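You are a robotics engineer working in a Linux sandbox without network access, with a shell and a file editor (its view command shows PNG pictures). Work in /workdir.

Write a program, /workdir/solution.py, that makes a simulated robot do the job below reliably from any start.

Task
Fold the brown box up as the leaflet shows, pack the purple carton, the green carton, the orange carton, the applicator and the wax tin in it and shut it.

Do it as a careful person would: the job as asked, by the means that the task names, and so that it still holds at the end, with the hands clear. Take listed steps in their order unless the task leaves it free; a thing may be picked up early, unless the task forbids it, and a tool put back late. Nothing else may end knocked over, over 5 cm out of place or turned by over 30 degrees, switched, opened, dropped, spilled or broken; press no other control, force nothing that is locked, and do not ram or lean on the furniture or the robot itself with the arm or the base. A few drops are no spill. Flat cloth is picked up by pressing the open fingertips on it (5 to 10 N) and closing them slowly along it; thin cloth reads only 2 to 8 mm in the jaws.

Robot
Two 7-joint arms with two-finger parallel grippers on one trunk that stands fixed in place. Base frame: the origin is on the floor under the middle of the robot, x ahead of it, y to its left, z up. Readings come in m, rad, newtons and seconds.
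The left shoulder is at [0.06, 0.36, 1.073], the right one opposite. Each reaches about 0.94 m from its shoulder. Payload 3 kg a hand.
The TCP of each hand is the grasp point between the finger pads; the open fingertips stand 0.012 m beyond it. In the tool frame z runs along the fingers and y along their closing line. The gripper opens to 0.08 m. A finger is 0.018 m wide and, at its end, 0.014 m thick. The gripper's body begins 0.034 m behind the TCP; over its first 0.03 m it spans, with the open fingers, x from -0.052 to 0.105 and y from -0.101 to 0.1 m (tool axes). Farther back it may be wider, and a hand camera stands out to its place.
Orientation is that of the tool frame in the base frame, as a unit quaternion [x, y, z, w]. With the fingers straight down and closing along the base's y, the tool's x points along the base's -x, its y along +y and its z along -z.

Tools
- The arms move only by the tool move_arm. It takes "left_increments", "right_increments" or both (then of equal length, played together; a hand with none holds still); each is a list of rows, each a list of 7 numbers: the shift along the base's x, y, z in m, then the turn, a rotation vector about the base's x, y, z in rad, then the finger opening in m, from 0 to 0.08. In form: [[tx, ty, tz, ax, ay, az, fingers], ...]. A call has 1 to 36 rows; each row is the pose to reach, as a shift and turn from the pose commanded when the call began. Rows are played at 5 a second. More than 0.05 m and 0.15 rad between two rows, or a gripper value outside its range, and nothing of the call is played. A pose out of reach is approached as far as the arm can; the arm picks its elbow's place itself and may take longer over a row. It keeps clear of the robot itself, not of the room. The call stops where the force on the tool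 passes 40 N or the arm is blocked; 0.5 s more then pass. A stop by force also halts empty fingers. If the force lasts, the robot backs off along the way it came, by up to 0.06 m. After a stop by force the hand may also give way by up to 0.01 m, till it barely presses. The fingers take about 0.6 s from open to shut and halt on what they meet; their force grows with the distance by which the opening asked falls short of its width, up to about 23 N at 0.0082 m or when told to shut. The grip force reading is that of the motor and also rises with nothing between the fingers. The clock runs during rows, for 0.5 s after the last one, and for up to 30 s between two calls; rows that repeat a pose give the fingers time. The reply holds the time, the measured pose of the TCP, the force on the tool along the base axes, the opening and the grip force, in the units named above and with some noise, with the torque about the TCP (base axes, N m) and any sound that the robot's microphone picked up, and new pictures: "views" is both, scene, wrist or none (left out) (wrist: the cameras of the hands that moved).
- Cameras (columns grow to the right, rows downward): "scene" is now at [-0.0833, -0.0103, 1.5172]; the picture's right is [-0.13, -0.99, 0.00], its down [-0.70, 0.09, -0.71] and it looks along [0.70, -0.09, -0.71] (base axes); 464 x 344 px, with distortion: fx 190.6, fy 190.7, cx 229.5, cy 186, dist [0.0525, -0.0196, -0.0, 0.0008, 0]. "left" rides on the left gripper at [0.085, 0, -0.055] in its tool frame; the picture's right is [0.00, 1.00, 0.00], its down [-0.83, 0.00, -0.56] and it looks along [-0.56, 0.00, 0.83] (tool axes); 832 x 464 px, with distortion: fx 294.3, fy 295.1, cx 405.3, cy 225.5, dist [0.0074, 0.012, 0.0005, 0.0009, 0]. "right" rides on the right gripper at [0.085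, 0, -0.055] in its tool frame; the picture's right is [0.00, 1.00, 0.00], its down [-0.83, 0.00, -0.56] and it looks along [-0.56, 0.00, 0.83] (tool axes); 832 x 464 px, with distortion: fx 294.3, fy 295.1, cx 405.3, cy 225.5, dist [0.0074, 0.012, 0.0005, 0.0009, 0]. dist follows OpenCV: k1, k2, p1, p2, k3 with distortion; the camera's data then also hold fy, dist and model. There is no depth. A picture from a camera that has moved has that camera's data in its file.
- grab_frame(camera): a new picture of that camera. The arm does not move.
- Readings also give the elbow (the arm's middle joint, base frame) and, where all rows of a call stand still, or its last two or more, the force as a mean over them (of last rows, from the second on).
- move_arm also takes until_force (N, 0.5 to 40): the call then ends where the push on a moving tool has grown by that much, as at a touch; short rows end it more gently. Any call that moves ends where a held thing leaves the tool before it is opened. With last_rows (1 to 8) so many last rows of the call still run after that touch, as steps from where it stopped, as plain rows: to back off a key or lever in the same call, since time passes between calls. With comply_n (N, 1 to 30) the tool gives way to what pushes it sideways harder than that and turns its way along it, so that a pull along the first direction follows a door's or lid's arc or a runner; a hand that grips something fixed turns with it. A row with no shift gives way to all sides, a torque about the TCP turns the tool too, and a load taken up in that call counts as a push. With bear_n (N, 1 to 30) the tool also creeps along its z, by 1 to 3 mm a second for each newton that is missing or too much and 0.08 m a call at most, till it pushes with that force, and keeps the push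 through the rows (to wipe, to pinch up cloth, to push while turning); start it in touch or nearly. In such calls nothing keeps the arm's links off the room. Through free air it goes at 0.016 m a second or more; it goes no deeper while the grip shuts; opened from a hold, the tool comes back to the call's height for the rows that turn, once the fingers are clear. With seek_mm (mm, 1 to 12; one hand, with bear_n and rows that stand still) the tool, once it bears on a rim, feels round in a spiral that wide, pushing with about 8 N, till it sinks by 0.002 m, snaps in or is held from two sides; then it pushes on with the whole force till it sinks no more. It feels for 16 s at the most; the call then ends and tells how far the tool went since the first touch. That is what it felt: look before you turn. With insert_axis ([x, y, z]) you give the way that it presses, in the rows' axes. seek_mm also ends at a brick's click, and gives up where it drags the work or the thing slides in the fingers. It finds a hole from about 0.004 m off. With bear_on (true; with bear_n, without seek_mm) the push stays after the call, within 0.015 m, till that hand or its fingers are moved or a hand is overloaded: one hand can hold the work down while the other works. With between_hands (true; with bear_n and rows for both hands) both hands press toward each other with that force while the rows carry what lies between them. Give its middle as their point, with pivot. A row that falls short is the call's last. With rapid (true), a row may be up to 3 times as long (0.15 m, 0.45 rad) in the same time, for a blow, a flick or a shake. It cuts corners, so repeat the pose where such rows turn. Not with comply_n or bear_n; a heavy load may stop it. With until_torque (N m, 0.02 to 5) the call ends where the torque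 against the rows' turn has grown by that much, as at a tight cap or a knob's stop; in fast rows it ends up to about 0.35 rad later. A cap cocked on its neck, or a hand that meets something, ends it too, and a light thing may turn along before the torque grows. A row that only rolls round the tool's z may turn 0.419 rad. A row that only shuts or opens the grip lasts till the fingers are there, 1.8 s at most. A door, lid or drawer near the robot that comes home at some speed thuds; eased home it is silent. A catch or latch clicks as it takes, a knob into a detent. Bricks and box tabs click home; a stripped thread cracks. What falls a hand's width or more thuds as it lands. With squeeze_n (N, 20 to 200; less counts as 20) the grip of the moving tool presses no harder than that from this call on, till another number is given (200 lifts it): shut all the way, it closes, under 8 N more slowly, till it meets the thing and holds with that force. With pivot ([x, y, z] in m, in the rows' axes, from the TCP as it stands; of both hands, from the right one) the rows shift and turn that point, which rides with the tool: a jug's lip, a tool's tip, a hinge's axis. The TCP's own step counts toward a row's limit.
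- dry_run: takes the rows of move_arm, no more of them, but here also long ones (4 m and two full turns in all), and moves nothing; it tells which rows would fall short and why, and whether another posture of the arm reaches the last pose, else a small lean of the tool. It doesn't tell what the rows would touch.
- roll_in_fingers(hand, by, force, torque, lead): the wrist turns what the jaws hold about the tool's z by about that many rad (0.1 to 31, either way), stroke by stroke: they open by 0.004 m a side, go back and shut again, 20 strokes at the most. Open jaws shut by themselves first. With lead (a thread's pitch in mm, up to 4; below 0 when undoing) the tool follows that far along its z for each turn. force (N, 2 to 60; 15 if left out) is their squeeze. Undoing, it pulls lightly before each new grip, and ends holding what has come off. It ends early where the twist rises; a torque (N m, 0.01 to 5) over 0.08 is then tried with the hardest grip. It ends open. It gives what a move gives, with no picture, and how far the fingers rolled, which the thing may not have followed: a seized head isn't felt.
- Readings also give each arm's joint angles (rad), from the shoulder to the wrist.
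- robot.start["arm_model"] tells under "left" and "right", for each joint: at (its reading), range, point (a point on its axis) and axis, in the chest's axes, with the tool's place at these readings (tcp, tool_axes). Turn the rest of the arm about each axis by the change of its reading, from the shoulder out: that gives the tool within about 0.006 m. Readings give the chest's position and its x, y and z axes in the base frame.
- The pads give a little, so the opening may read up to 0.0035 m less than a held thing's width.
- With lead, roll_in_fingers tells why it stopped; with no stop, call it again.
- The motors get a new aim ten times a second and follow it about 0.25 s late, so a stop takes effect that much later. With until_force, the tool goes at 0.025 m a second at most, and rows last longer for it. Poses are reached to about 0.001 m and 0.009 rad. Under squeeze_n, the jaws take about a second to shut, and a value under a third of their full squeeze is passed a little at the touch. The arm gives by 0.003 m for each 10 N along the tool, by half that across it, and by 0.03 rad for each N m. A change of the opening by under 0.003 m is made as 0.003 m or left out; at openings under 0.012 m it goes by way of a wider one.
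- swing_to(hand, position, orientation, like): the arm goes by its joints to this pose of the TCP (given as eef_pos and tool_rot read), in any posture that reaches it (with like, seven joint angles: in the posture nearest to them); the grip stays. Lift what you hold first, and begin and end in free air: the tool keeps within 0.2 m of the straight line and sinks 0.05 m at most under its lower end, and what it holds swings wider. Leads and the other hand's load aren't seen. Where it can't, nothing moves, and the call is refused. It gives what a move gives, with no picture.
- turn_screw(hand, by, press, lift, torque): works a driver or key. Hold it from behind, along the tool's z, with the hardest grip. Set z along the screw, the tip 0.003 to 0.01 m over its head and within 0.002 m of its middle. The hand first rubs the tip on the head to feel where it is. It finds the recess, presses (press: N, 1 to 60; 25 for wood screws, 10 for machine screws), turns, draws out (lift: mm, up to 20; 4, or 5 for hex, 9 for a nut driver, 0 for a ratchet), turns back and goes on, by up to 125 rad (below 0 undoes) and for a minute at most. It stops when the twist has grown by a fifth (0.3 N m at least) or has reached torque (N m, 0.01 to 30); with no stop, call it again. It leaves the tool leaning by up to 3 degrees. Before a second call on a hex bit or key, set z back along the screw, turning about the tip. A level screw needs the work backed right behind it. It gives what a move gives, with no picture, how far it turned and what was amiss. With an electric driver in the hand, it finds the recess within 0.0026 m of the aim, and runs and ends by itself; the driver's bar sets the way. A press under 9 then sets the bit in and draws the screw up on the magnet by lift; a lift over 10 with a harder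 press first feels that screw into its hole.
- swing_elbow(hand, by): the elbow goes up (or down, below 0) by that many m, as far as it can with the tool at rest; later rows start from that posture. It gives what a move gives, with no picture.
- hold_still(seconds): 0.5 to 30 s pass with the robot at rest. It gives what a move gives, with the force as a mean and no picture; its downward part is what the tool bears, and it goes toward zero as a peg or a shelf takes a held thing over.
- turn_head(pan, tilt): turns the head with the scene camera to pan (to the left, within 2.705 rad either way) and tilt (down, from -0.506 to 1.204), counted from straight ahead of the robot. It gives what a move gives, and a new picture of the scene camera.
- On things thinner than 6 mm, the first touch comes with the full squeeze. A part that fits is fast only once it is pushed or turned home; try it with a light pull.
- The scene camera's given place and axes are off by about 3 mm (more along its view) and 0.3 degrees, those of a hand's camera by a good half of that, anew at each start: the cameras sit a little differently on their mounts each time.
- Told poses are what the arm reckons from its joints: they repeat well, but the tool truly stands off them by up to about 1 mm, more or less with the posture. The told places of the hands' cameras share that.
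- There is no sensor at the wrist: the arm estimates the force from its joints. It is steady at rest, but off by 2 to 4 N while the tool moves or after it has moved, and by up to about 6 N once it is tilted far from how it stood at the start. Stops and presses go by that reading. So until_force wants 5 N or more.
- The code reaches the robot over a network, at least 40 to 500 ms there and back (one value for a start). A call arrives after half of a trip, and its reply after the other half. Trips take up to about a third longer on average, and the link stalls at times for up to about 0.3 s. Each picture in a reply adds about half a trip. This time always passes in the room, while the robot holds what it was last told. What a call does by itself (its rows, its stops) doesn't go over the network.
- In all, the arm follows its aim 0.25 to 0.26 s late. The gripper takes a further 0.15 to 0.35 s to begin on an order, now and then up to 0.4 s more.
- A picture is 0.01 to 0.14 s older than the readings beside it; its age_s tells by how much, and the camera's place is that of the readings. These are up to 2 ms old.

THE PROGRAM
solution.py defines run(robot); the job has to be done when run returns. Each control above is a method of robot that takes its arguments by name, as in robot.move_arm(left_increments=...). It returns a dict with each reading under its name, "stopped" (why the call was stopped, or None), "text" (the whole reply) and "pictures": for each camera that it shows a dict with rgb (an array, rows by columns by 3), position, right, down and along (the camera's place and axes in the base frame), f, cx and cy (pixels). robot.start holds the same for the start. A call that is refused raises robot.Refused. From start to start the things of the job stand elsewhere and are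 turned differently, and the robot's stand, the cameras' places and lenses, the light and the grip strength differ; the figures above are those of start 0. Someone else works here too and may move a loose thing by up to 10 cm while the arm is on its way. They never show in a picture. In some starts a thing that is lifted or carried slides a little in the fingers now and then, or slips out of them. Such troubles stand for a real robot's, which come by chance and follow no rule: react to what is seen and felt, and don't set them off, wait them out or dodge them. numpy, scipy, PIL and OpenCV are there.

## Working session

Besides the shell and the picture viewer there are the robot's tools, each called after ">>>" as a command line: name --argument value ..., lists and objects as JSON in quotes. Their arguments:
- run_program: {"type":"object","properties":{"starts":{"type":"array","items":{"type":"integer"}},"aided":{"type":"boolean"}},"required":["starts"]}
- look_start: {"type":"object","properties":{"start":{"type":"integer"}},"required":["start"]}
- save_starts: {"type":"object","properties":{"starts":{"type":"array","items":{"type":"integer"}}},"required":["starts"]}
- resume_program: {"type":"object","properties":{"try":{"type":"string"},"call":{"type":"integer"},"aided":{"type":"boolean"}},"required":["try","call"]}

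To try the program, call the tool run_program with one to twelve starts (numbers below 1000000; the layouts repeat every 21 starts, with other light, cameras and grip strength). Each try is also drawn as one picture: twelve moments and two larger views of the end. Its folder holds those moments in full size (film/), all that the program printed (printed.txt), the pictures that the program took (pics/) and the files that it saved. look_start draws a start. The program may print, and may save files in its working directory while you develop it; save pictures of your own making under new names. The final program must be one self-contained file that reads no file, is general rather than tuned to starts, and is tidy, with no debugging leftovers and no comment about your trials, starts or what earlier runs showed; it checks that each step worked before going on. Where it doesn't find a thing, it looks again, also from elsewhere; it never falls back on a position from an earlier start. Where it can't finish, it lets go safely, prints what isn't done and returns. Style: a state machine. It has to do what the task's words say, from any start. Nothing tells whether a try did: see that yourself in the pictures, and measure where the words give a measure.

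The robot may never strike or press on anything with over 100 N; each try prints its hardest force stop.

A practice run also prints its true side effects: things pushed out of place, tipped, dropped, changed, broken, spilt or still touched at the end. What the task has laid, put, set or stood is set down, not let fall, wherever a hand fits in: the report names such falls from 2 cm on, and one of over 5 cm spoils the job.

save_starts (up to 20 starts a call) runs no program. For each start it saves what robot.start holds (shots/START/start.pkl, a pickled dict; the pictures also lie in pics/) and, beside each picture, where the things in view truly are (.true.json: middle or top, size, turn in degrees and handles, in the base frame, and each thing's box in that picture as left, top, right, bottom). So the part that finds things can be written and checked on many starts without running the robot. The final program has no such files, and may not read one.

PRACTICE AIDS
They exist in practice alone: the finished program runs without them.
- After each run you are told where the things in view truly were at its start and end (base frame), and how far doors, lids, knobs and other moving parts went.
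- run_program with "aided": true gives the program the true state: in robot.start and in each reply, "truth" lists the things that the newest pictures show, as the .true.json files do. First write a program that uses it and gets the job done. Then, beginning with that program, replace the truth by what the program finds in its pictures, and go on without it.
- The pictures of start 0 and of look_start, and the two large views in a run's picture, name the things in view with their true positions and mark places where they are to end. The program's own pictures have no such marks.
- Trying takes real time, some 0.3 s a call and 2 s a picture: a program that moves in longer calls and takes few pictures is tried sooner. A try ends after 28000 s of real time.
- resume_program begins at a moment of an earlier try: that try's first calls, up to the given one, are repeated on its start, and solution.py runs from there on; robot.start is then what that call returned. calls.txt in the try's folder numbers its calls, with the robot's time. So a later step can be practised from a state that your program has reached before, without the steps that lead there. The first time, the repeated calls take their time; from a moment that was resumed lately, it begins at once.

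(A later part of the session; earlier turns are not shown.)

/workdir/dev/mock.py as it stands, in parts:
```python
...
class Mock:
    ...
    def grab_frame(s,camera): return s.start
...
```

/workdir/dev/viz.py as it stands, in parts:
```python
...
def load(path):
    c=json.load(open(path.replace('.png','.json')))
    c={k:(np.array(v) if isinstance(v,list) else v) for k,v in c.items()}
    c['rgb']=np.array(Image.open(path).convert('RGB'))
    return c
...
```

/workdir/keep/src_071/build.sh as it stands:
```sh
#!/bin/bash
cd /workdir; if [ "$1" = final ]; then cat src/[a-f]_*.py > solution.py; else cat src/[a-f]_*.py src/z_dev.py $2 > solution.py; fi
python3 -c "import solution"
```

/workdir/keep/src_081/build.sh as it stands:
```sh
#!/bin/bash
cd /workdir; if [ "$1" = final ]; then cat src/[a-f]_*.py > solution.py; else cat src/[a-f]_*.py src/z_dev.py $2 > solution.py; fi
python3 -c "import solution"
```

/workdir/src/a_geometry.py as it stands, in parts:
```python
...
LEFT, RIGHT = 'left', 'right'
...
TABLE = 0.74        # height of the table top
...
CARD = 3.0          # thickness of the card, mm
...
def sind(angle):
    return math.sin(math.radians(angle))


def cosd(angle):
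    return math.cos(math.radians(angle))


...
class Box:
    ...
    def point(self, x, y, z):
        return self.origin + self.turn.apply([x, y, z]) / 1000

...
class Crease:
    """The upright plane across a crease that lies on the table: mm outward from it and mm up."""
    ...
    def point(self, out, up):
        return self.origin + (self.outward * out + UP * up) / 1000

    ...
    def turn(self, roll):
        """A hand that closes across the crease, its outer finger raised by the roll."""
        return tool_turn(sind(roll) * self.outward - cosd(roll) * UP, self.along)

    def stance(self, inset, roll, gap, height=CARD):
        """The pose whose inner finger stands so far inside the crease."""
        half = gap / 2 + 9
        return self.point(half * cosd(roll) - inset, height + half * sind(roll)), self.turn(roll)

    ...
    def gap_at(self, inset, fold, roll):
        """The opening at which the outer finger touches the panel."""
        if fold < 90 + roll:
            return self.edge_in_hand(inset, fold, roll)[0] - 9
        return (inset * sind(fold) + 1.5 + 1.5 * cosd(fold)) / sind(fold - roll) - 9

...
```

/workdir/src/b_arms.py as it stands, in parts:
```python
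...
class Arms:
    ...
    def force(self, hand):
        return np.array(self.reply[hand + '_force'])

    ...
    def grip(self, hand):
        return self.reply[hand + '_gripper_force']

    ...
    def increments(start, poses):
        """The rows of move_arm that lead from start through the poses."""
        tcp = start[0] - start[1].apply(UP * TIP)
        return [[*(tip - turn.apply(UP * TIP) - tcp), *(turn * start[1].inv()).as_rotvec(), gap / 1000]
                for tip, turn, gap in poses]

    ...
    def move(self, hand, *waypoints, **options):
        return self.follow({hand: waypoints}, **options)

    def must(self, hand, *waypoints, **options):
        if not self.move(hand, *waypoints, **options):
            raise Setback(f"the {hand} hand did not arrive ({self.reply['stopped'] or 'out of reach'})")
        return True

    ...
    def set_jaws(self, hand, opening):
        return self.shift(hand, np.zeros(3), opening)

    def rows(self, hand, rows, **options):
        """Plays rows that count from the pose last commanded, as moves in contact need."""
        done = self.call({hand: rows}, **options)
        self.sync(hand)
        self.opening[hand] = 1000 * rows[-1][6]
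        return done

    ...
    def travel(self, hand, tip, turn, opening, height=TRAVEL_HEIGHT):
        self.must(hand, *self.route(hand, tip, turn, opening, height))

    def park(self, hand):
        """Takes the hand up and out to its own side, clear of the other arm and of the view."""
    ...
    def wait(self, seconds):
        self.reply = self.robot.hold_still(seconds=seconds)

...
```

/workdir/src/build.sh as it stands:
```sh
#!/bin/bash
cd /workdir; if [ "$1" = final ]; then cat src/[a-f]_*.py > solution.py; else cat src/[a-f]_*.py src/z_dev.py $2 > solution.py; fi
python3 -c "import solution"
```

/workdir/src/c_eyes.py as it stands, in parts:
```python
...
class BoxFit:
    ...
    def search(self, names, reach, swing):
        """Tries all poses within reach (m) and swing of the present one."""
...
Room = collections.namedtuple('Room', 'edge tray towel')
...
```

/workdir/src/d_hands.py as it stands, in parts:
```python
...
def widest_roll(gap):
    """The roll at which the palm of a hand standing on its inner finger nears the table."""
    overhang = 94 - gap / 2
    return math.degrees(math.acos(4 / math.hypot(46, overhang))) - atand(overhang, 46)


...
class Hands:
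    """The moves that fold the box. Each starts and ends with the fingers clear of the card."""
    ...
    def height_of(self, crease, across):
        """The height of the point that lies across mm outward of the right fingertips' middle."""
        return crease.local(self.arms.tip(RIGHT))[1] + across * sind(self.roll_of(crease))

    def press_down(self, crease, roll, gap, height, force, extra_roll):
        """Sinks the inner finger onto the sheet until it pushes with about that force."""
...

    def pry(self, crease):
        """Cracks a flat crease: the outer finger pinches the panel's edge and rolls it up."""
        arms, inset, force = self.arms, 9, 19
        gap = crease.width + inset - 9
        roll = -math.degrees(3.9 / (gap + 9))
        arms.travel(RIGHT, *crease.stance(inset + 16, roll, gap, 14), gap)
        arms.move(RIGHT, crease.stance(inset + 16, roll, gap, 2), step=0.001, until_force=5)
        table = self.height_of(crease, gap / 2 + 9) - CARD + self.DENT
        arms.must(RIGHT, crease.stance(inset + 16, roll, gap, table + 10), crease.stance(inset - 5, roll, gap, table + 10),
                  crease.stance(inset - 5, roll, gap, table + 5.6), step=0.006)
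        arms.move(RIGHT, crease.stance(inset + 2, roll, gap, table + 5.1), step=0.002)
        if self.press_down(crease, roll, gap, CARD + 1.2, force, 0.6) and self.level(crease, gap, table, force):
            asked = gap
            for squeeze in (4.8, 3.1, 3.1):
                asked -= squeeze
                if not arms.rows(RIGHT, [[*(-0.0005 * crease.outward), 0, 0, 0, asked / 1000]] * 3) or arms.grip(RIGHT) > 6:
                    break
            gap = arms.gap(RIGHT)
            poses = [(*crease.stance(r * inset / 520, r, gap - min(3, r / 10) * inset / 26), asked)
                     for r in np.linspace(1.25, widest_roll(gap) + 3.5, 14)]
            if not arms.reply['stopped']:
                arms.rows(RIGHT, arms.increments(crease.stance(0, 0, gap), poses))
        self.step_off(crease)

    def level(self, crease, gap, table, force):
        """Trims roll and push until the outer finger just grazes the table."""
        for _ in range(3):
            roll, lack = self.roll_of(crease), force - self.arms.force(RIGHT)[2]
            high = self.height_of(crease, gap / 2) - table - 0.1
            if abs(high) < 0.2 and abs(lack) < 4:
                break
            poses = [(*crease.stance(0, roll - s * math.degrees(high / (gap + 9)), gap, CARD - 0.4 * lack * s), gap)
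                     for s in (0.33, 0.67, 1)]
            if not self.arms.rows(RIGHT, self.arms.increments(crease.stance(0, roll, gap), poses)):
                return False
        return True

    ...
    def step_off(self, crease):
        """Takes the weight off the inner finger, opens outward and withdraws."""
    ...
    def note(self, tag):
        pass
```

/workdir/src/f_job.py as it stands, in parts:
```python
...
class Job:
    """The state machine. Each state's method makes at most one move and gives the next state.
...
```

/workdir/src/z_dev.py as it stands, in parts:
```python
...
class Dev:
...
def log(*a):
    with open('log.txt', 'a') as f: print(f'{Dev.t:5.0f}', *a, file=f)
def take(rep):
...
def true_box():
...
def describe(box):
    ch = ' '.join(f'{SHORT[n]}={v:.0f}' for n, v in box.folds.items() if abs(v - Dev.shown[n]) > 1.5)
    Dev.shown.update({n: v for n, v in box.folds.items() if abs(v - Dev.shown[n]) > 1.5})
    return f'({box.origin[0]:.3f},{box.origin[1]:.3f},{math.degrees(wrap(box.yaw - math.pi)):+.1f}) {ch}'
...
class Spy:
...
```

```bash
cd /workdir; python3 - <<'E'
import glob,re
for d in sorted(glob.glob('runs/081_*')+glob.glob('runs/074_start[358]')):
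    L=open(d+'/log.txt').read().split('\n')
    for i,l in enumerate(L):
        w=l.split()
        if len(w)>1 and w[1]=='pry':
            out=[]
            for m in L[i+1:i+8]:
                if 'level' in m: out.append(re.sub(r'.*table','T',m))
                elif 'STOP' in m: out.append('STOP'+re.search(r'row (\d+)',m)[1]+('h' if 'held' in m else '!'))
                elif 'end roll' in m: out.append(re.sub(r'.*end ','',m))
                elif ' box ' in m: out.append(re.sub(r'.*\) ','',re.sub(r' E.*| q.*','',m))); break
            print(d[9:],w[3],w[5],*out)
E
```

```text
start3 -1 53 T 0.57 roll -2.44 high -0.08 F 16 e 5 roll 32.2 inset 11.0 gap 46.2 grip 0 F 5,16 
start3 0 53 T 0.72 roll -2.20 high 0.07 F 17 e 12 roll 32.5 inset 12.4 gap 46.5 grip 0 F 3,17 RS=10
start3 0 53 T 0.62 roll -2.11 high 0.22 F 16 e 255 roll 32.7 inset 11.7 gap 46.5 grip 0 F 1,16 LS=6
start3 0 58.5 T 0.83 roll -1.95 high -0.02 F 17 e 98 roll 33.2 inset 11.0 gap 52.1 grip 0 F 1,20 WT=6
start3 1 45 T 1.04 roll -2.06 high -0.14 F 19 e 99 roll 31.5 inset 11.0 gap 41.2 grip 2 F 3,21 FL=15
start3 1 45 T 1.08 roll -2.03 high -0.07 F 18 e 258 roll 31.1 inset 12.2 gap 38.4 grip 0 F 2,18 LW=9
start5 0 53 T 0.71 roll -2.19 high 0.09 F 17 e 56 roll 32.6 inset 11.7 gap 46.5 grip 0 F 2,15 RS=4
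start5 0 53 T 0.56 roll -2.27 high 0.10 F 17 e 266 roll 32.3 inset 11.2 gap 46.3 grip 0 F 3,18 LS=2
start5 2 53 T 0.51 roll -2.35 high 0.11 F 16 e 257 roll 32.3 inset 12.2 gap 48.9 grip 0 F 5,19 LS=16
start5 0 58.5 T 0.55 roll -1.95 high 0.16 F 19 e 108 roll 33.6 inset 11.0 gap 51.5 grip 0 F 4,21 WT=7
start5 1 45 T 0.95 roll -1.83 high -0.07 F 18 e 111 roll 32.0 inset 11.2 gap 38.7 grip 0 F 3,18 FL=6
start5 1 45 T 0.44 roll -2.59 high 0.25 F 17 e 252 roll 30.4 inset 12.4 gap 39.0 grip 0 F 1,18 LW=5
start8 0 53 T 1.15 roll -2.01 high 0.12 F 20 e 9 roll 32.7 inset 12.5 gap 49.3 grip 3 F 5,23 RS=16
start8 0 53 T 1.27 roll -1.94 high -0.06 F 18 e 264 roll 32.9 inset 11.6 gap 46.4 grip 0 F 1,18 LS=11
start8 0 58.5 T 1.25 roll -1.83 high -0.18 F 19 e 108 roll 34.2 inset 10.7 gap 54.2 grip 1 F 3,23 WT=8
start8 -1 45 T 1.04 roll -2.52 high -0.01 F 19 e 109 roll 30.1 inset 11.2 gap 40.6 grip 1 F 8,20 FL=14
start8 0 45 T 1.37 roll -1.96 high 0.17 F 18 e 283 roll 31.0 inset 11.7 gap 41.0 grip 4 F 2,18 LW=16
start2 -1 53 T 0.64 roll -2.45 high -0.06 F 16 e -2 roll 31.9 inset 9.8 gap 44.2 grip 0 F 3,18 RS=10
start2 1 53 T 0.66 roll -2.03 high 0.11 F 18 e 265 roll 32.4 inset 12.4 gap 46.9 grip 0 F 4,19 LS=8
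start2 0 58.5 T 0.65 roll -1.95 high -0.04 F 18 e 105 roll 33.4 inset 10.5 gap 52.6 grip 0 F 3,20 WT=2
start2 1 58.5 T 0.68 roll -1.83 high -0.01 F 17 e 103 roll 33.9 inset 9.7 gap 52.3 grip 0 F 3,21 
start2 2 58.5 T 0.83 roll -1.61 high 0.16 F 16 e 101 roll 34.0 inset 10.5 gap 53.6 grip 0 F 4,19 WT=9
start2 0 45 T 0.90 roll -2.41 high -0.13 F 19 e 109 roll 31.3 inset 10.4 gap 38.5 grip 0 F 5,21 FL=7
start4 -3 53 T 1.06 roll -1.95 high 0.04 F 18 e -1 roll 32.5 inset 11.3 gap 46.7 grip 0 F 2,19 RS=7
start4 0 53 T 0.92 roll -2.27 high -0.06 F 18 e 254 roll 32.1 inset 11.8 gap 47.3 grip 0 F 4,18 LS=7
start4 0 58.5 T 0.90 roll -1.95 high 0.11 F 18 e 87 roll 33.4 inset 10.8 gap 52.8 grip 0 F 2,21 WT=6
start4 -1 45 T 1.00 roll -2.41 high -0.13 F 18 e 100 roll 30.9 inset 10.1 gap 38.9 grip 0 F 3,22 FL=14
start4 -1 45 T 1.03 roll -2.59 high 0.06 F 18 e 272 roll 30.1 inset 11.7 gap 38.3 grip 0 F 5,21 LW=8
start42 0 53 T 0.46 roll -2.11 high -0.03 F 17 e 28 roll 33.1 inset 11.4 gap 46.7 grip 0 F 1,15 RS=5
start42 0 53 T 0.11 roll -2.27 high -0.05 F 16 e 264 roll 32.4 inset 12.0 gap 45.7 grip 0 F 3,20 LS=6
start42 0 58.5 T 0.33 roll -1.72 high -0.00 F 18 e 108 roll 34.3 inset 10.2 gap 50.8 grip 0 F 4,19 WT=4
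start42 2 58.5 T 0.15 roll -1.95 high -0.24 F 20 e 107 roll 33.8 inset 10.7 gap 50.5 grip 0 F 3,25 WT=9
start42 -1 45 T 0.25 roll -2.41 high -0.09 F 19 e 115 roll 31.1 inset 10.8 gap 37.9 grip 0 F 0,16 FL=6
start42 0 45 T 0.37 roll -2.04 high 0.04 F 18 e 288 roll 31.3 inset 11.9 gap 38.1 grip 0 F 0,20 LW=3
start42 2 45 T 0.30 roll -2.20 high -0.06 F 17 e 282 roll 31.5 inset 12.1 gap 41.1 grip 3 F 4,21 LW=17
start6 0 53 T 0.93 roll -2.04 high -0.06 F 16 e 35 roll 32.9 inset 11.8 gap 46.9 grip 0 F 2,13 
start6 1 53 T 1.13 roll -1.70 high 0.09 F 20 e 39 roll 32.9 inset 12.8 gap 49.1 grip 3 F 8,21 RS=16
start6 0 53 T 0.67 roll -2.27 high 0.09 F 17 e 264 roll 31.9 inset 12.9 gap 49.1 grip 2 F 6,20 LS=15
start6 0 58.5 T 0.55 roll -1.95 high 0.26 F 19 e 107 roll 33.7 inset 12.0 gap 60.3 grip 0 F 9,23 WT=8
start6 2 45 T 0.87 roll -2.41 high -0.01 F 19 e 111 roll 30.4 inset 11.2 gap 41.6 grip 2 F 6,20 FL=15
start6 0 45 T 0.75 roll -2.53 high 0.26 F 18 e 287 roll 30.3 inset 12.4 gap 37.4 grip 0 F 2,20 LW=11
start7 0 53 T 0.96 roll -1.78 high 0.22 F 19 e -4 roll 33.1 inset 11.8 gap 46.5 grip 0 F 3,16 RS=14
start7 0 53 T 1.01 roll -2.19 high -0.11 F 18 e 254 roll 32.3 inset 11.8 gap 46.2 grip 0 F 1,23 LS=9
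start7 0 58.5 T 0.95 roll -1.95 high 0.06 F 17 e 98 roll 33.2 inset 10.8 gap 53.8 grip 0 F 4,20 WT=8
start9 0 53 T 0.72 roll -2.20 high 0.18 F 16 e 12 roll 32.6 inset 11.9 gap 46.9 grip 0 F 3,16 
start9 0 53 T 0.91 roll -2.34 high -0.08 F 19 e 19 roll 32.4 inset 11.2 gap 45.5 grip 0 F 5,17 
start9 0 53 T 0.86 roll -2.10 high 0.18 F 20 e 26 roll 32.8 inset 11.6 gap 46.5 grip 0 F 2,17 RS=4
start9 0 53 T 0.91 roll -2.11 high -0.08 F 18 e 264 roll 32.7 inset 12.1 gap 45.9 grip 0 F 3,23 LS=3
start9 0 58.5 T 0.98 roll -1.95 high 0.13 F 16 e 106 roll 33.5 inset 10.4 gap 51.5 grip 0 F 0,19 
start9 1 58.5 T 0.95 roll -1.95 high -0.04 F 15 e 104 roll 33.5 inset 11.6 gap 51.5 grip 0 F -1,17 
start9 0 58.5 T 1.20 roll -1.61 high -0.02 F 19 e 103 roll 34.4 inset 10.3 gap 52.1 grip 0 F -2,22 
start9 0 58.5 T 0.88 roll -1.95 high -0.07 F 15 e 101 roll 33.4 inset 10.2 gap 51.2 grip 0 F 1,17 
start9 0 58.5 T 0.88 roll -1.95 high 0.23 F 19 e 109 roll 33.5 inset 11.0 gap 51.2 grip 0 F 0,19 WT=4
start9 2 58.5 T 1.08 roll -1.61 high -0.09 F 16 e 107 roll 33.8 inset 11.5 gap 51.8 grip 0 F 1,20 WT=9
start9 0 45 T 0.89 roll -2.41 high -0.03 F 15 e 108 roll 31.0 inset 10.7 gap 38.9 grip 0 F 3,15 FL=3
start9 3 45 T 1.19 roll -2.29 high -0.08 F 18 e 106 roll 31.0 inset 10.5 gap 40.9 grip 2 F 4,21 FL=17
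start9 0 45 T 1.12 roll -1.94 high 0.02 F 17 e 280 roll 31.6 inset 12.0 gap 38.0 grip 0 F 3,19 LW=5
```

```bash
cd /workdir
python3 - <<'E'
p='/workdir/src/d_hands.py'; s=open(p).read()
old=s[s.index("    def pry(self, crease):"):s.index("    def level(self, crease, gap, table, force):")]
new='''    def pry(self, crease, count=36, squeezes=(4.8, 3.1, 3.1), force=19):
        """Cracks a crease: the outer finger pinches the panel's edge and slowly rolls it up."""
        arms, inset, flat = self.arms, 9, crease.fold < 3.8
        roll = -math.degrees(3.9 / (crease.width + inset)) if flat else -1
        gap = crease.gap_at(inset, crease.fold, roll)
        table = self.feel_table(crease, inset + 16, roll, gap) if flat else -0.8
        arms.travel(RIGHT, *crease.stance(inset - 5, roll, gap, 16), gap, height=TABLE + (0.014 if flat else 0.13))
        arms.must(RIGHT, crease.stance(inset - 5, roll, gap, table + 5.6), step=0.006)
        arms.move(RIGHT, crease.stance(inset + 2, roll, gap, table + 5.1 + 0.5 * (not flat)), step=0.002)
        if self.press_down(crease, roll, gap, CARD + 1.2, force, 0.6) and (not flat or self.level(crease, gap, table, force)):
            asked = gap
            for squeeze in squeezes:
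                asked -= squeeze
                if not arms.rows(RIGHT, [[*(-0.0005 * crease.outward), 0, 0, 0, asked / 1000]] * 3) or arms.grip(RIGHT) > 6:
                    break
            gap = arms.gap(RIGHT)
            self.note(f'squeezed asked {asked:.1f}')
            rolls = np.linspace(0, min(widest_roll(gap) + 3.5, 42 - 0.8 * crease.fold), count + 1)
            poses = [(*crease.stance(r * inset / 520, r, gap - min(3, r / 10) * inset / 26), asked) for r in rolls]
            if not arms.reply['stopped']:
                self.play(poses + poses[-1:] * 5 * self.DWELL)
        self.step_off(crease)

    def feel_table(self, crease, inset, roll, gap):
        """The height at which the right arm finds the table, by a touch on the flat panel, mm."""
        self.arms.travel(RIGHT, *crease.stance(inset, roll, gap, 14), gap)
        self.arms.move(RIGHT, crease.stance(inset, roll, gap, 2), step=0.001, until_force=5)
        return self.height_of(crease, gap / 2 + 9) - CARD + self.DENT

    def play(self, poses):
        """Plays the poses as steps from the first, which stands for the right hand's present aim."""
        for first in range(0, len(poses) - 1, 36):
            if not self.arms.rows(RIGHT, self.arms.increments(poses[first], poses[first + 1:first + 37])):
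                return False
            self.note('played')
        return True

    def turn_up(self, crease, most):
        """Takes a half-raised panel by its faces and turns it on to the given fold."""
        arms, fold, gap = self.arms, crease.fold, 22
        roll = max(-30, fold - 90)
        edge = np.array([crease.width * cosd(fold) + 1.5 * sind(fold), 1.5 + crease.width * sind(fold) - 1.5 * cosd(fold)])
        depth = min(24, (edge[1] + 13.5 * sind(roll) - 1.5) / cosd(roll))
        middle = edge + depth * np.array([sind(roll), -cosd(roll)]) - gap / 2 * np.array([cosd(roll), sind(roll)])
        middle[0] += 4 * (fold > 50)
        clear = middle + 35 * np.array([cosd(fold), sind(fold)])
        arms.travel(RIGHT, crease.point(*clear), crease.turn(roll), gap)
        arms.must(RIGHT, (crease.point(*middle), crease.turn(roll)), step=0.006)
        self.note('around')
        arms.set_jaws(RIGHT, 0)
        self.note('shut')
        radius = crease.width - depth + 2

        def grip_at(angle, radius=radius):
            return crease.point(radius * cosd(angle), 1.5 + radius * sind(angle)), crease.turn(angle - 90)

        arms.move(RIGHT, grip_at(90 + roll), step=0.002)
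        self.note('aligned')
        arms.move(RIGHT, *map(grip_at, np.linspace(90 + roll, most, 2 + int((most - 90 - roll) / 3))))
        arms.wait(self.DWELL)
        self.note('turned')
        rest = max(62, 0.6 * most)
        arms.move(RIGHT, *map(grip_at, np.linspace(most, rest, 8)))
        arms.must(RIGHT, *[(*arms.aim[RIGHT], 24)] * 3, grip_at(rest, crease.width + 25))

'''
s=s.replace(old,new); open(p,'w').write(s)
E
cat > tmp/e1.py <<'E'

def fresh(A):
    for c in ('scene', 'right'): take(A.robot.r.grab_frame(camera=c))
    return true_box()
def enote(self, tag):
    A = self.arms; n = Dev.cur
    take(A.robot.r.grab_frame(camera='right'))
    log('     ', tag, f"f={Dev.folds[n] + (Dev.folds['inner'] if n == 'ridge' else 0):.0f} gap {A.gap(RIGHT):.1f} grip {A.grip(RIGHT):.0f} F", A.force(RIGHT).round(), 'tilt', Dev.things['brown box']['tilt'])
Hands.note = enote
def run(robot):
    take(robot.start); job = Dev.job = Job(Spy(robot)); A, H = job.arms, job.hands
    job.eyes.room = Room(0.52, None, None)
    try:
        A.park(LEFT); A.park(RIGHT)
        for k, n in enumerate(['far side', 'ridge', 'flap', 'far wing', 'near wing', 'near side']):
            Dev.cur = n
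            for t in range(3):
                box = fresh(A); c = Crease(box, n)
                if c.fold > 20: break
                try: H.pry(c, (36, 72)[k % 2])
                except Setback as e: log('SETBACK', e); break
                log('  =>', n, describe(fresh(A)))
            c = Crease(fresh(A), n)
            if c.fold > 18 and 'side' not in n:
                try: H.turn_up(c, 126 if n in ('flap', 'ridge') else 95)
                except Setback as e: log('SETBACK', e)
                log('  => turned', n, describe(fresh(A)))
    except Exception as e:
        log(traceback.format_exc()[-900:]); print('FAILED', repr(e)[:200])
E
src/build.sh dev tmp/e1.py
```

```text
(no output)
```

>>> run_program --starts '[4]' --aided true

```text
start 4: the program ran to its end; ended at 464 s after 267 calls; force stops 0; side effects: none; picture: runs/088_start4/film.png
truly, at the start (base frame, m): brown box middle [0.723, -0.262, 0.741], turned -178.0 degrees; purple carton middle [0.633, 0.044, 0.757], turned -91.0 degrees; brown box inside top [0.723, -0.264, 0.743], turned -178.0 degrees; green carton middle [0.698, 0.044, 0.753], turned -91.0 degrees; orange carton middle [0.762, 0.043, 0.754], turned -91.0 degrees; applicator middle [0.821, 0.043, 0.755], turned -91.0 degrees; wax tin middle [0.886, 0.042, 0.754], turned -91.0 degrees; blue goods tray middle [0.758, 0.043, 0.744], turned -91.0 degrees; brown box right side middle [0.595, -0.266, 0.741], turned to 0.0 degrees (shut 90.0, open 0.0); brown box right back ear middle [0.598, -0.383, 0.741], turned to 0.0 degrees (shut 90.0, open 0.0); brown box inner wall middle [0.718, -0.085, 0.741], turned to -0.0 degrees (shut 90.0, open 0.0); brown box right front ear middle [0.592, -0.148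, 0.741], turned to -0.0 degrees (shut 90.0, open 0.0); brown box wall top middle [0.719, -0.114, 0.741], turned to -0.0 degrees (shut 90.0, open 0.0); brown box front wall middle [0.72, -0.144, 0.741], turned to -0.0 degrees (shut 90.0, open 0.0); brown box right lid wing middle [0.611, -0.5, 0.741], turned to 0.0 degrees (shut 90.0, open 0.0); brown box back wall middle [0.726, -0.38, 0.741], turned to -0.0 degrees (shut 90.0, open 0.0)
truly, at the end (base frame, m): brown box middle [0.76, -0.252, 0.741], turned -179.0 degrees; purple carton middle [0.633, 0.044, 0.757], turned -91.0 degrees; brown box inside top [0.76, -0.253, 0.743], turned -179.0 degrees; green carton middle [0.698, 0.044, 0.753], turned -91.0 degrees; orange carton middle [0.762, 0.043, 0.754], turned -91.0 degrees; applicator middle [0.821, 0.043, 0.755], turned -91.0 degrees; wax tin middle [0.886, 0.042, 0.754], turned -91.0 degrees; brown box right side middle [0.633, -0.253, 0.748], turned to 13.8 degrees (shut 90.0, open 0.0); brown box right front ear middle [0.632, -0.135, 0.748], turned to 0.2 degrees (shut 90.0, open 0.0); brown box right back ear middle [0.634, -0.37, 0.748], turned to 0.3 degrees (shut 90.0, open 0.0); brown box front wall middle [0.759, -0.133, 0.742], turned to 0.1 degrees (shut 90.0, open 0.0); brown box back wall middle [0.761, -0.37, 0.742], turned to 0.0 degrees (shut 90.0, open 0.0); brown box wall top middle [0.758, -0.103, 0.742], turned to 3.0 degrees (shut 90.0, open 0.0); brown box inner wall middle [0.758, -0.074, 0.743], turned to -0.9 degrees (shut 90.0, open 0.0); brown box right lid wing middle [0.646, -0.487, 0.748], turned to 17.7 degrees (shut 90.0, open 0.0); brown box left side middle [0.888, -0.25, 0.742], turned to 0.1 degrees (shut 90.0, open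 0.0)
truly, parts that move: brown box right side turns from 90 (shut) to 0 (open) degrees: 0 at the start, 0 to 25.3 on the way, 13.8 at the end; brown box right back ear turns from 90 (shut) to 0 (open) degrees: 0 at the start, 0 to 0.3 on the way, 0.3 at the end; brown box inner wall turns from 90 (shut) to 0 (open) degrees: -0 at the start, -1.4 to 10.1 on the way, -0.9 at the end; brown box right front ear turns from 90 (shut) to 0 (open) degrees: -0 at the start, -0 to 0.3 on the way, 0.2 at the end; brown box wall top turns from 90 (shut) to 0 (open) degrees: -0 at the start, -0 to 10.8 on the way, 3 at the end; brown box front wall turns from 90 (shut) to 0 (open) degrees: -0 at the start, -0.1 to 0.4 on the way, 0.1 at the end; brown box right lid wing turns from 90 (shut) to 0 (open) degrees: 0 at the start, -0.1 to 18.2 on the way, 17.7 at the end; brown box back wall turns from 90 (shut) to 0 (open) degrees: -0 at the start, -0.2 to 0.1 on the way, 0 at the end
```

```bash
cd /workdir; cat runs/088_start4/log.txt | cut -c1-150 | grep -v "end roll"
```

```text
    9    parked left [-2.06  0.7   2.02  2.52 -0.7   1.09 -1.13]
   18    parked right [-2.15  0.78  1.77  2.3  -0.83  1.2  -1.49]
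   18 pry 36 fold 0 w 53 call 4
   25    short right [ 0.856 -0.259  0.754] by 0.016 0.00 stretch 0.734 F [ 2. -1.  3.] ['pry', 'travel', 'must', 'move'] [-0.089, 1.524, 0.834, 0.489
   25 SETBACK the right hand did not arrive (out of reach)
   25 pry 72 fold -0 w 58.5 call 7
   40    level table 1.10 roll -1.61 high -0.02 F 18 e 198
   42       squeezed asked 53.8 f=1 gap 56.5 grip 11 F [-0.  0. 17.] tilt 0
   50       played f=21 gap 55.4 grip 5 F [-2.  3. 18.] tilt 0
   58       played f=0 gap 52.5 grip 0 F [-1.  4. 22.] tilt 0
   64       played f=0 gap 52.5 grip 0 F [-1.  2. 22.] tilt 0
   68   => ridge (0.722,-0.268,+1.9) 
   68 pry 72 fold 0 w 58.5 call 21
   80    level table 1.07 roll -1.95 high 0.04 F 17 e 195
   82       squeezed asked 53.7 f=0 gap 55.7 grip 7 F [-2.  1. 17.] tilt 0
   90       played f=20 gap 54.8 grip 4 F [-1.  2. 15.] tilt 0
   97       played f=0 gap 52.5 grip 0 F [-2.  2. 21.] tilt 0
  103       played f=0 gap 52.5 grip 0 F [-2.  2. 21.] tilt 0
  107   => ridge (0.722,-0.274,+1.8) 
  107 pry 72 fold 0 w 58.5 call 34
  118    level table 1.05 roll -1.95 high -0.04 F 18 e 195
  120       squeezed asked 53.7 f=0 gap 56.3 grip 10 F [-1.  1. 17.] tilt 0
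  128       played f=21 gap 55.1 grip 5 F [-1.  6. 16.] tilt 0
  136       played f=1 gap 52.5 grip 0 F [-2.  4. 20.] tilt 0
  141       played f=1 gap 52.5 grip 0 F [-2.  3. 20.] tilt 0
  145   => ridge (0.721,-0.279,+2.0) WT=3
  145 pry 36 fold 0 w 45 call 47
  159    level table 1.11 roll -2.40 high -0.05 F 18 e 213
  160       squeezed asked 40.3 f=0 gap 42.3 grip 10 F [ 0. -1. 19.] tilt 0
  168       played f=6 gap 38.3 grip 0 F [-1. -3. 19.] tilt 0
  174       played f=6 gap 38.6 grip 0 F [-0. -2. 19.] tilt 0
  178   => flap (0.720,-0.270,+1.8) FL=6
  178 pry 36 fold 6 w 45 call 59
  186       squeezed asked 40.1 f=7 gap 41.8 grip 8 F [-0. -3. 15.] tilt 0
  194       played f=10 gap 38.9 grip 0 F [-0. -2. 15.] tilt 0
  200       played f=10 gap 38.9 grip 0 F [ 0. -2. 15.] tilt 0
  204   => flap (0.720,-0.264,+1.5) FL=10
  204 pry 36 fold 10 w 45 call 68
  212       squeezed asked 39.7 f=11 gap 41.8 grip 10 F [ 1. -3. 15.] tilt 0
  220       played f=45 gap 39.4 grip 0 F [-1. -3. 17.] tilt 0
  226       played f=45 gap 39.1 grip 0 F [-1. -4. 17.] tilt 0
  230   => flap (0.720,-0.255,+1.3) FL=23
  234       around f=23 gap 21.5 grip 0 F [-0.  0.  2.] tilt 0
  236       shut f=34 gap 7.0 grip 43 F [-4.  3. 11.] tilt 0
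  238       aligned f=57 gap 2.0 grip 43 F [1. 0. 1.] tilt 0
  250       turned f=125 gap 2.0 grip 43 F [2. 2. 2.] tilt 0
  255   => turned flap (0.719,-0.255,+1.5) FL=73
  255 pry 72 fold 0 w 45 call 85
  264    short right [ 0.85  -0.506  0.754] by 0.019 0.00 stretch 0.737 F [0. 0. 2.] ['pry', 'travel', 'must', 'move'] [-0.325, 1.525, 0.628, 0.4, -0.
  264 SETBACK the right hand did not arrive (out of reach)
  264 pry 36 fold 0 w 45 call 88
  280    level table 1.04 roll -1.70 high 0.30 F 19 e 64
  283       squeezed asked 37.2 f=2 gap 40.9 grip 17 F [-9. -0. 19.] tilt 0
  291       played f=11 gap 35.7 grip 0 F [-1. -1. 17.] tilt 0
  297       played f=11 gap 35.7 grip 0 F [-1. -0. 17.] tilt 0
  301   => near wing (0.725,-0.253,+2.0) RW=11
  301 pry 36 fold 11 w 45 call 103
  310       squeezed asked 39.6 f=12 gap 42.6 grip 13 F [-7.  2. 20.] tilt 0
  317       played f=16 gap 38.6 grip 0 F [ 0.  0. 16.] tilt 0
  323       played f=16 gap 38.6 grip 0 F [ 0.  0. 16.] tilt 0
  328   => near wing (0.732,-0.253,+1.6) RW=16
  328 pry 36 fold 16 w 45 call 112
  336       squeezed asked 38.6 f=18 gap 38.9 grip 18 F [-5. -0. 18.] tilt 0
  344       played f=18 gap 38.0 grip 0 F [-8.  1. 18.] tilt 0
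  350       played f=18 gap 38.3 grip 0 F [-7.  1. 18.] tilt 0
  354   => near wing (0.737,-0.253,+1.8) 
  354 pry 72 fold 0 w 53 call 121
  366    level table 0.96 roll -2.27 high -0.10 F 16 e 63
  367       squeezed asked 48.3 f=0 gap 51.3 grip 11 F [-4. -2. 17.] tilt 0
  375       played f=17 gap 50.2 grip 6 F [-2. -0. 13.] tilt 0
  383       played f=2 gap 47.3 grip 0 F [-4.  1. 18.] tilt 0
  389       played f=2 gap 47.3 grip 0 F [-4.  0. 18.] tilt 0
  392   => near side (0.746,-0.252,+1.2) RS=3
  392 pry 72 fold 3 w 53 call 133
  403    level table 0.77 roll -2.02 high 0.21 F 16 e 71
  404       squeezed asked 48.1 f=3 gap 50.5 grip 12 F [-6. -2. 17.] tilt 0
  412       played f=20 gap 48.7 grip 4 F [-5. -0. 16.] tilt 0
  420       played f=8 gap 46.4 grip 0 F [-3.  3. 19.] tilt 0
  426       played f=8 gap 46.4 grip 0 F [-3.  3. 19.] tilt 0
  429   => near side (0.753,-0.252,+0.8) RS=8
  429 pry 72 fold 8 w 53 call 145
  438       squeezed asked 47.8 f=10 gap 50.5 grip 13 F [-5. -3. 19.] tilt 0
  446       played f=25 gap 49.3 grip 9 F [-3.  1. 18.] tilt 0
  454       played f=14 gap 46.7 grip 0 F [ 2.  1. 18.] tilt 0
  460       played f=14 gap 46.4 grip 0 F [ 1.  1. 18.] tilt 0
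  463   => near side (0.760,-0.251,+0.6) RS=14
```

```bash
cd /workdir; python3 - <<'E'
import json,glob
for s in range(20):
    t=json.load(open(glob.glob(f'shots/{s}/pics/*scene.true.json')[0]))
    t=t if isinstance(t,list) else t.get('things',t)
    b=[x for x in t if x['name']=='brown box'][0]
    print(s,b['centre'][:2],round((b['yaw'])%360-180),end=' | ')
E
```

```text
0 [0.702, -0.223] -4 | 1 [0.668, -0.23] -20 | 2 [0.669, -0.187] -12 | 3 [0.728, -0.317] 7 | 4 [0.723, -0.262] 2 | 5 [0.728, -0.324] -10 | 6 [0.703, -0.117] 16 | 7 [0.719, -0.225] 0 | 8 [0.679, -0.132] -9 | 9 [0.683, -0.227] 9 | 10 [0.669, -0.189] -21 | 11 [0.697, -0.196] -15 | 12 [0.678, -0.055] 2 | 13 [0.676, -0.224] 7 | 14 [0.697, -0.247] -23 | 15 [0.701, -0.225] -2 | 16 [0.71, -0.213] -22 | 17 [0.667, -0.159] -12 | 18 [0.691, -0.232] 5 | 19 [0.714, -0.244] 2 | 
```

```bash
cd /workdir; python3 - <<'E'
p='/workdir/src/d_hands.py'; s=open(p).read()
s=s.replace("""            self.note(f'squeezed asked {asked:.1f}')
""","""            self.before = arms.grip(RIGHT)
""").replace("""            if not arms.reply['stopped']:
                self.play(poses + poses[-1:] * 5 * self.DWELL)
""","""            if not arms.reply['stopped'] and self.play(poses):
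                self.after = arms.grip(RIGHT), arms.gap(RIGHT) - asked
                arms.wait(2)
""").replace("            self.note('played')\n","")
open(p,'w').write(s)
E
cat > tmp/e1.py <<'E'

VARIANTS = [(5, (4.8, 3.1), 19), (8, (4.8, 3.1), 19), (5, (6.3, 3.1), 25), (8, (6.3, 3.1), 25)]
def fresh(A):
    take(A.robot.r.grab_frame(camera='right'))
    return true_box()
Hands.note = lambda self, tag: None
def run(robot):
    take(robot.start); job = Dev.job = Job(Spy(robot)); A, H = job.arms, job.hands
    job.eyes.room = Room(0.52, None, None)
    try:
        A.park(LEFT); A.park(RIGHT); take(robot.grab_frame(camera='scene'))
        k0 = {-227: 0, -224: 1, -55: 2, -132: 3}.get(round(Dev.things['brown box']['centre'][1] * 1000), 0)
        for k, n in enumerate(['far side', 'far wing', 'ridge', 'flap', 'near wing', 'near side']):
            box = fresh(A); v = VARIANTS[(k + k0) % len(VARIANTS)]; out = []
            for t in range(3):
                c = Crease(box, n)
                if c.fold > 17: break
                H.before, H.after = 0, (0, 0)
                try: H.pry(c, *v)
                except Setback as e: out.append('SETBACK'); break
                box = fresh(A); out.append(f'{Crease(box, n).fold:.0f}(g{H.before:.0f}>{H.after[0]:.0f},{H.after[1]:.1f})')
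            log('=>', v, n, *out)
    except Exception as e:
        log(traceback.format_exc()[-900:]); print('FAILED', repr(e)[:200])
E
src/build.sh dev tmp/e1.py
```

```text
(no output)
```

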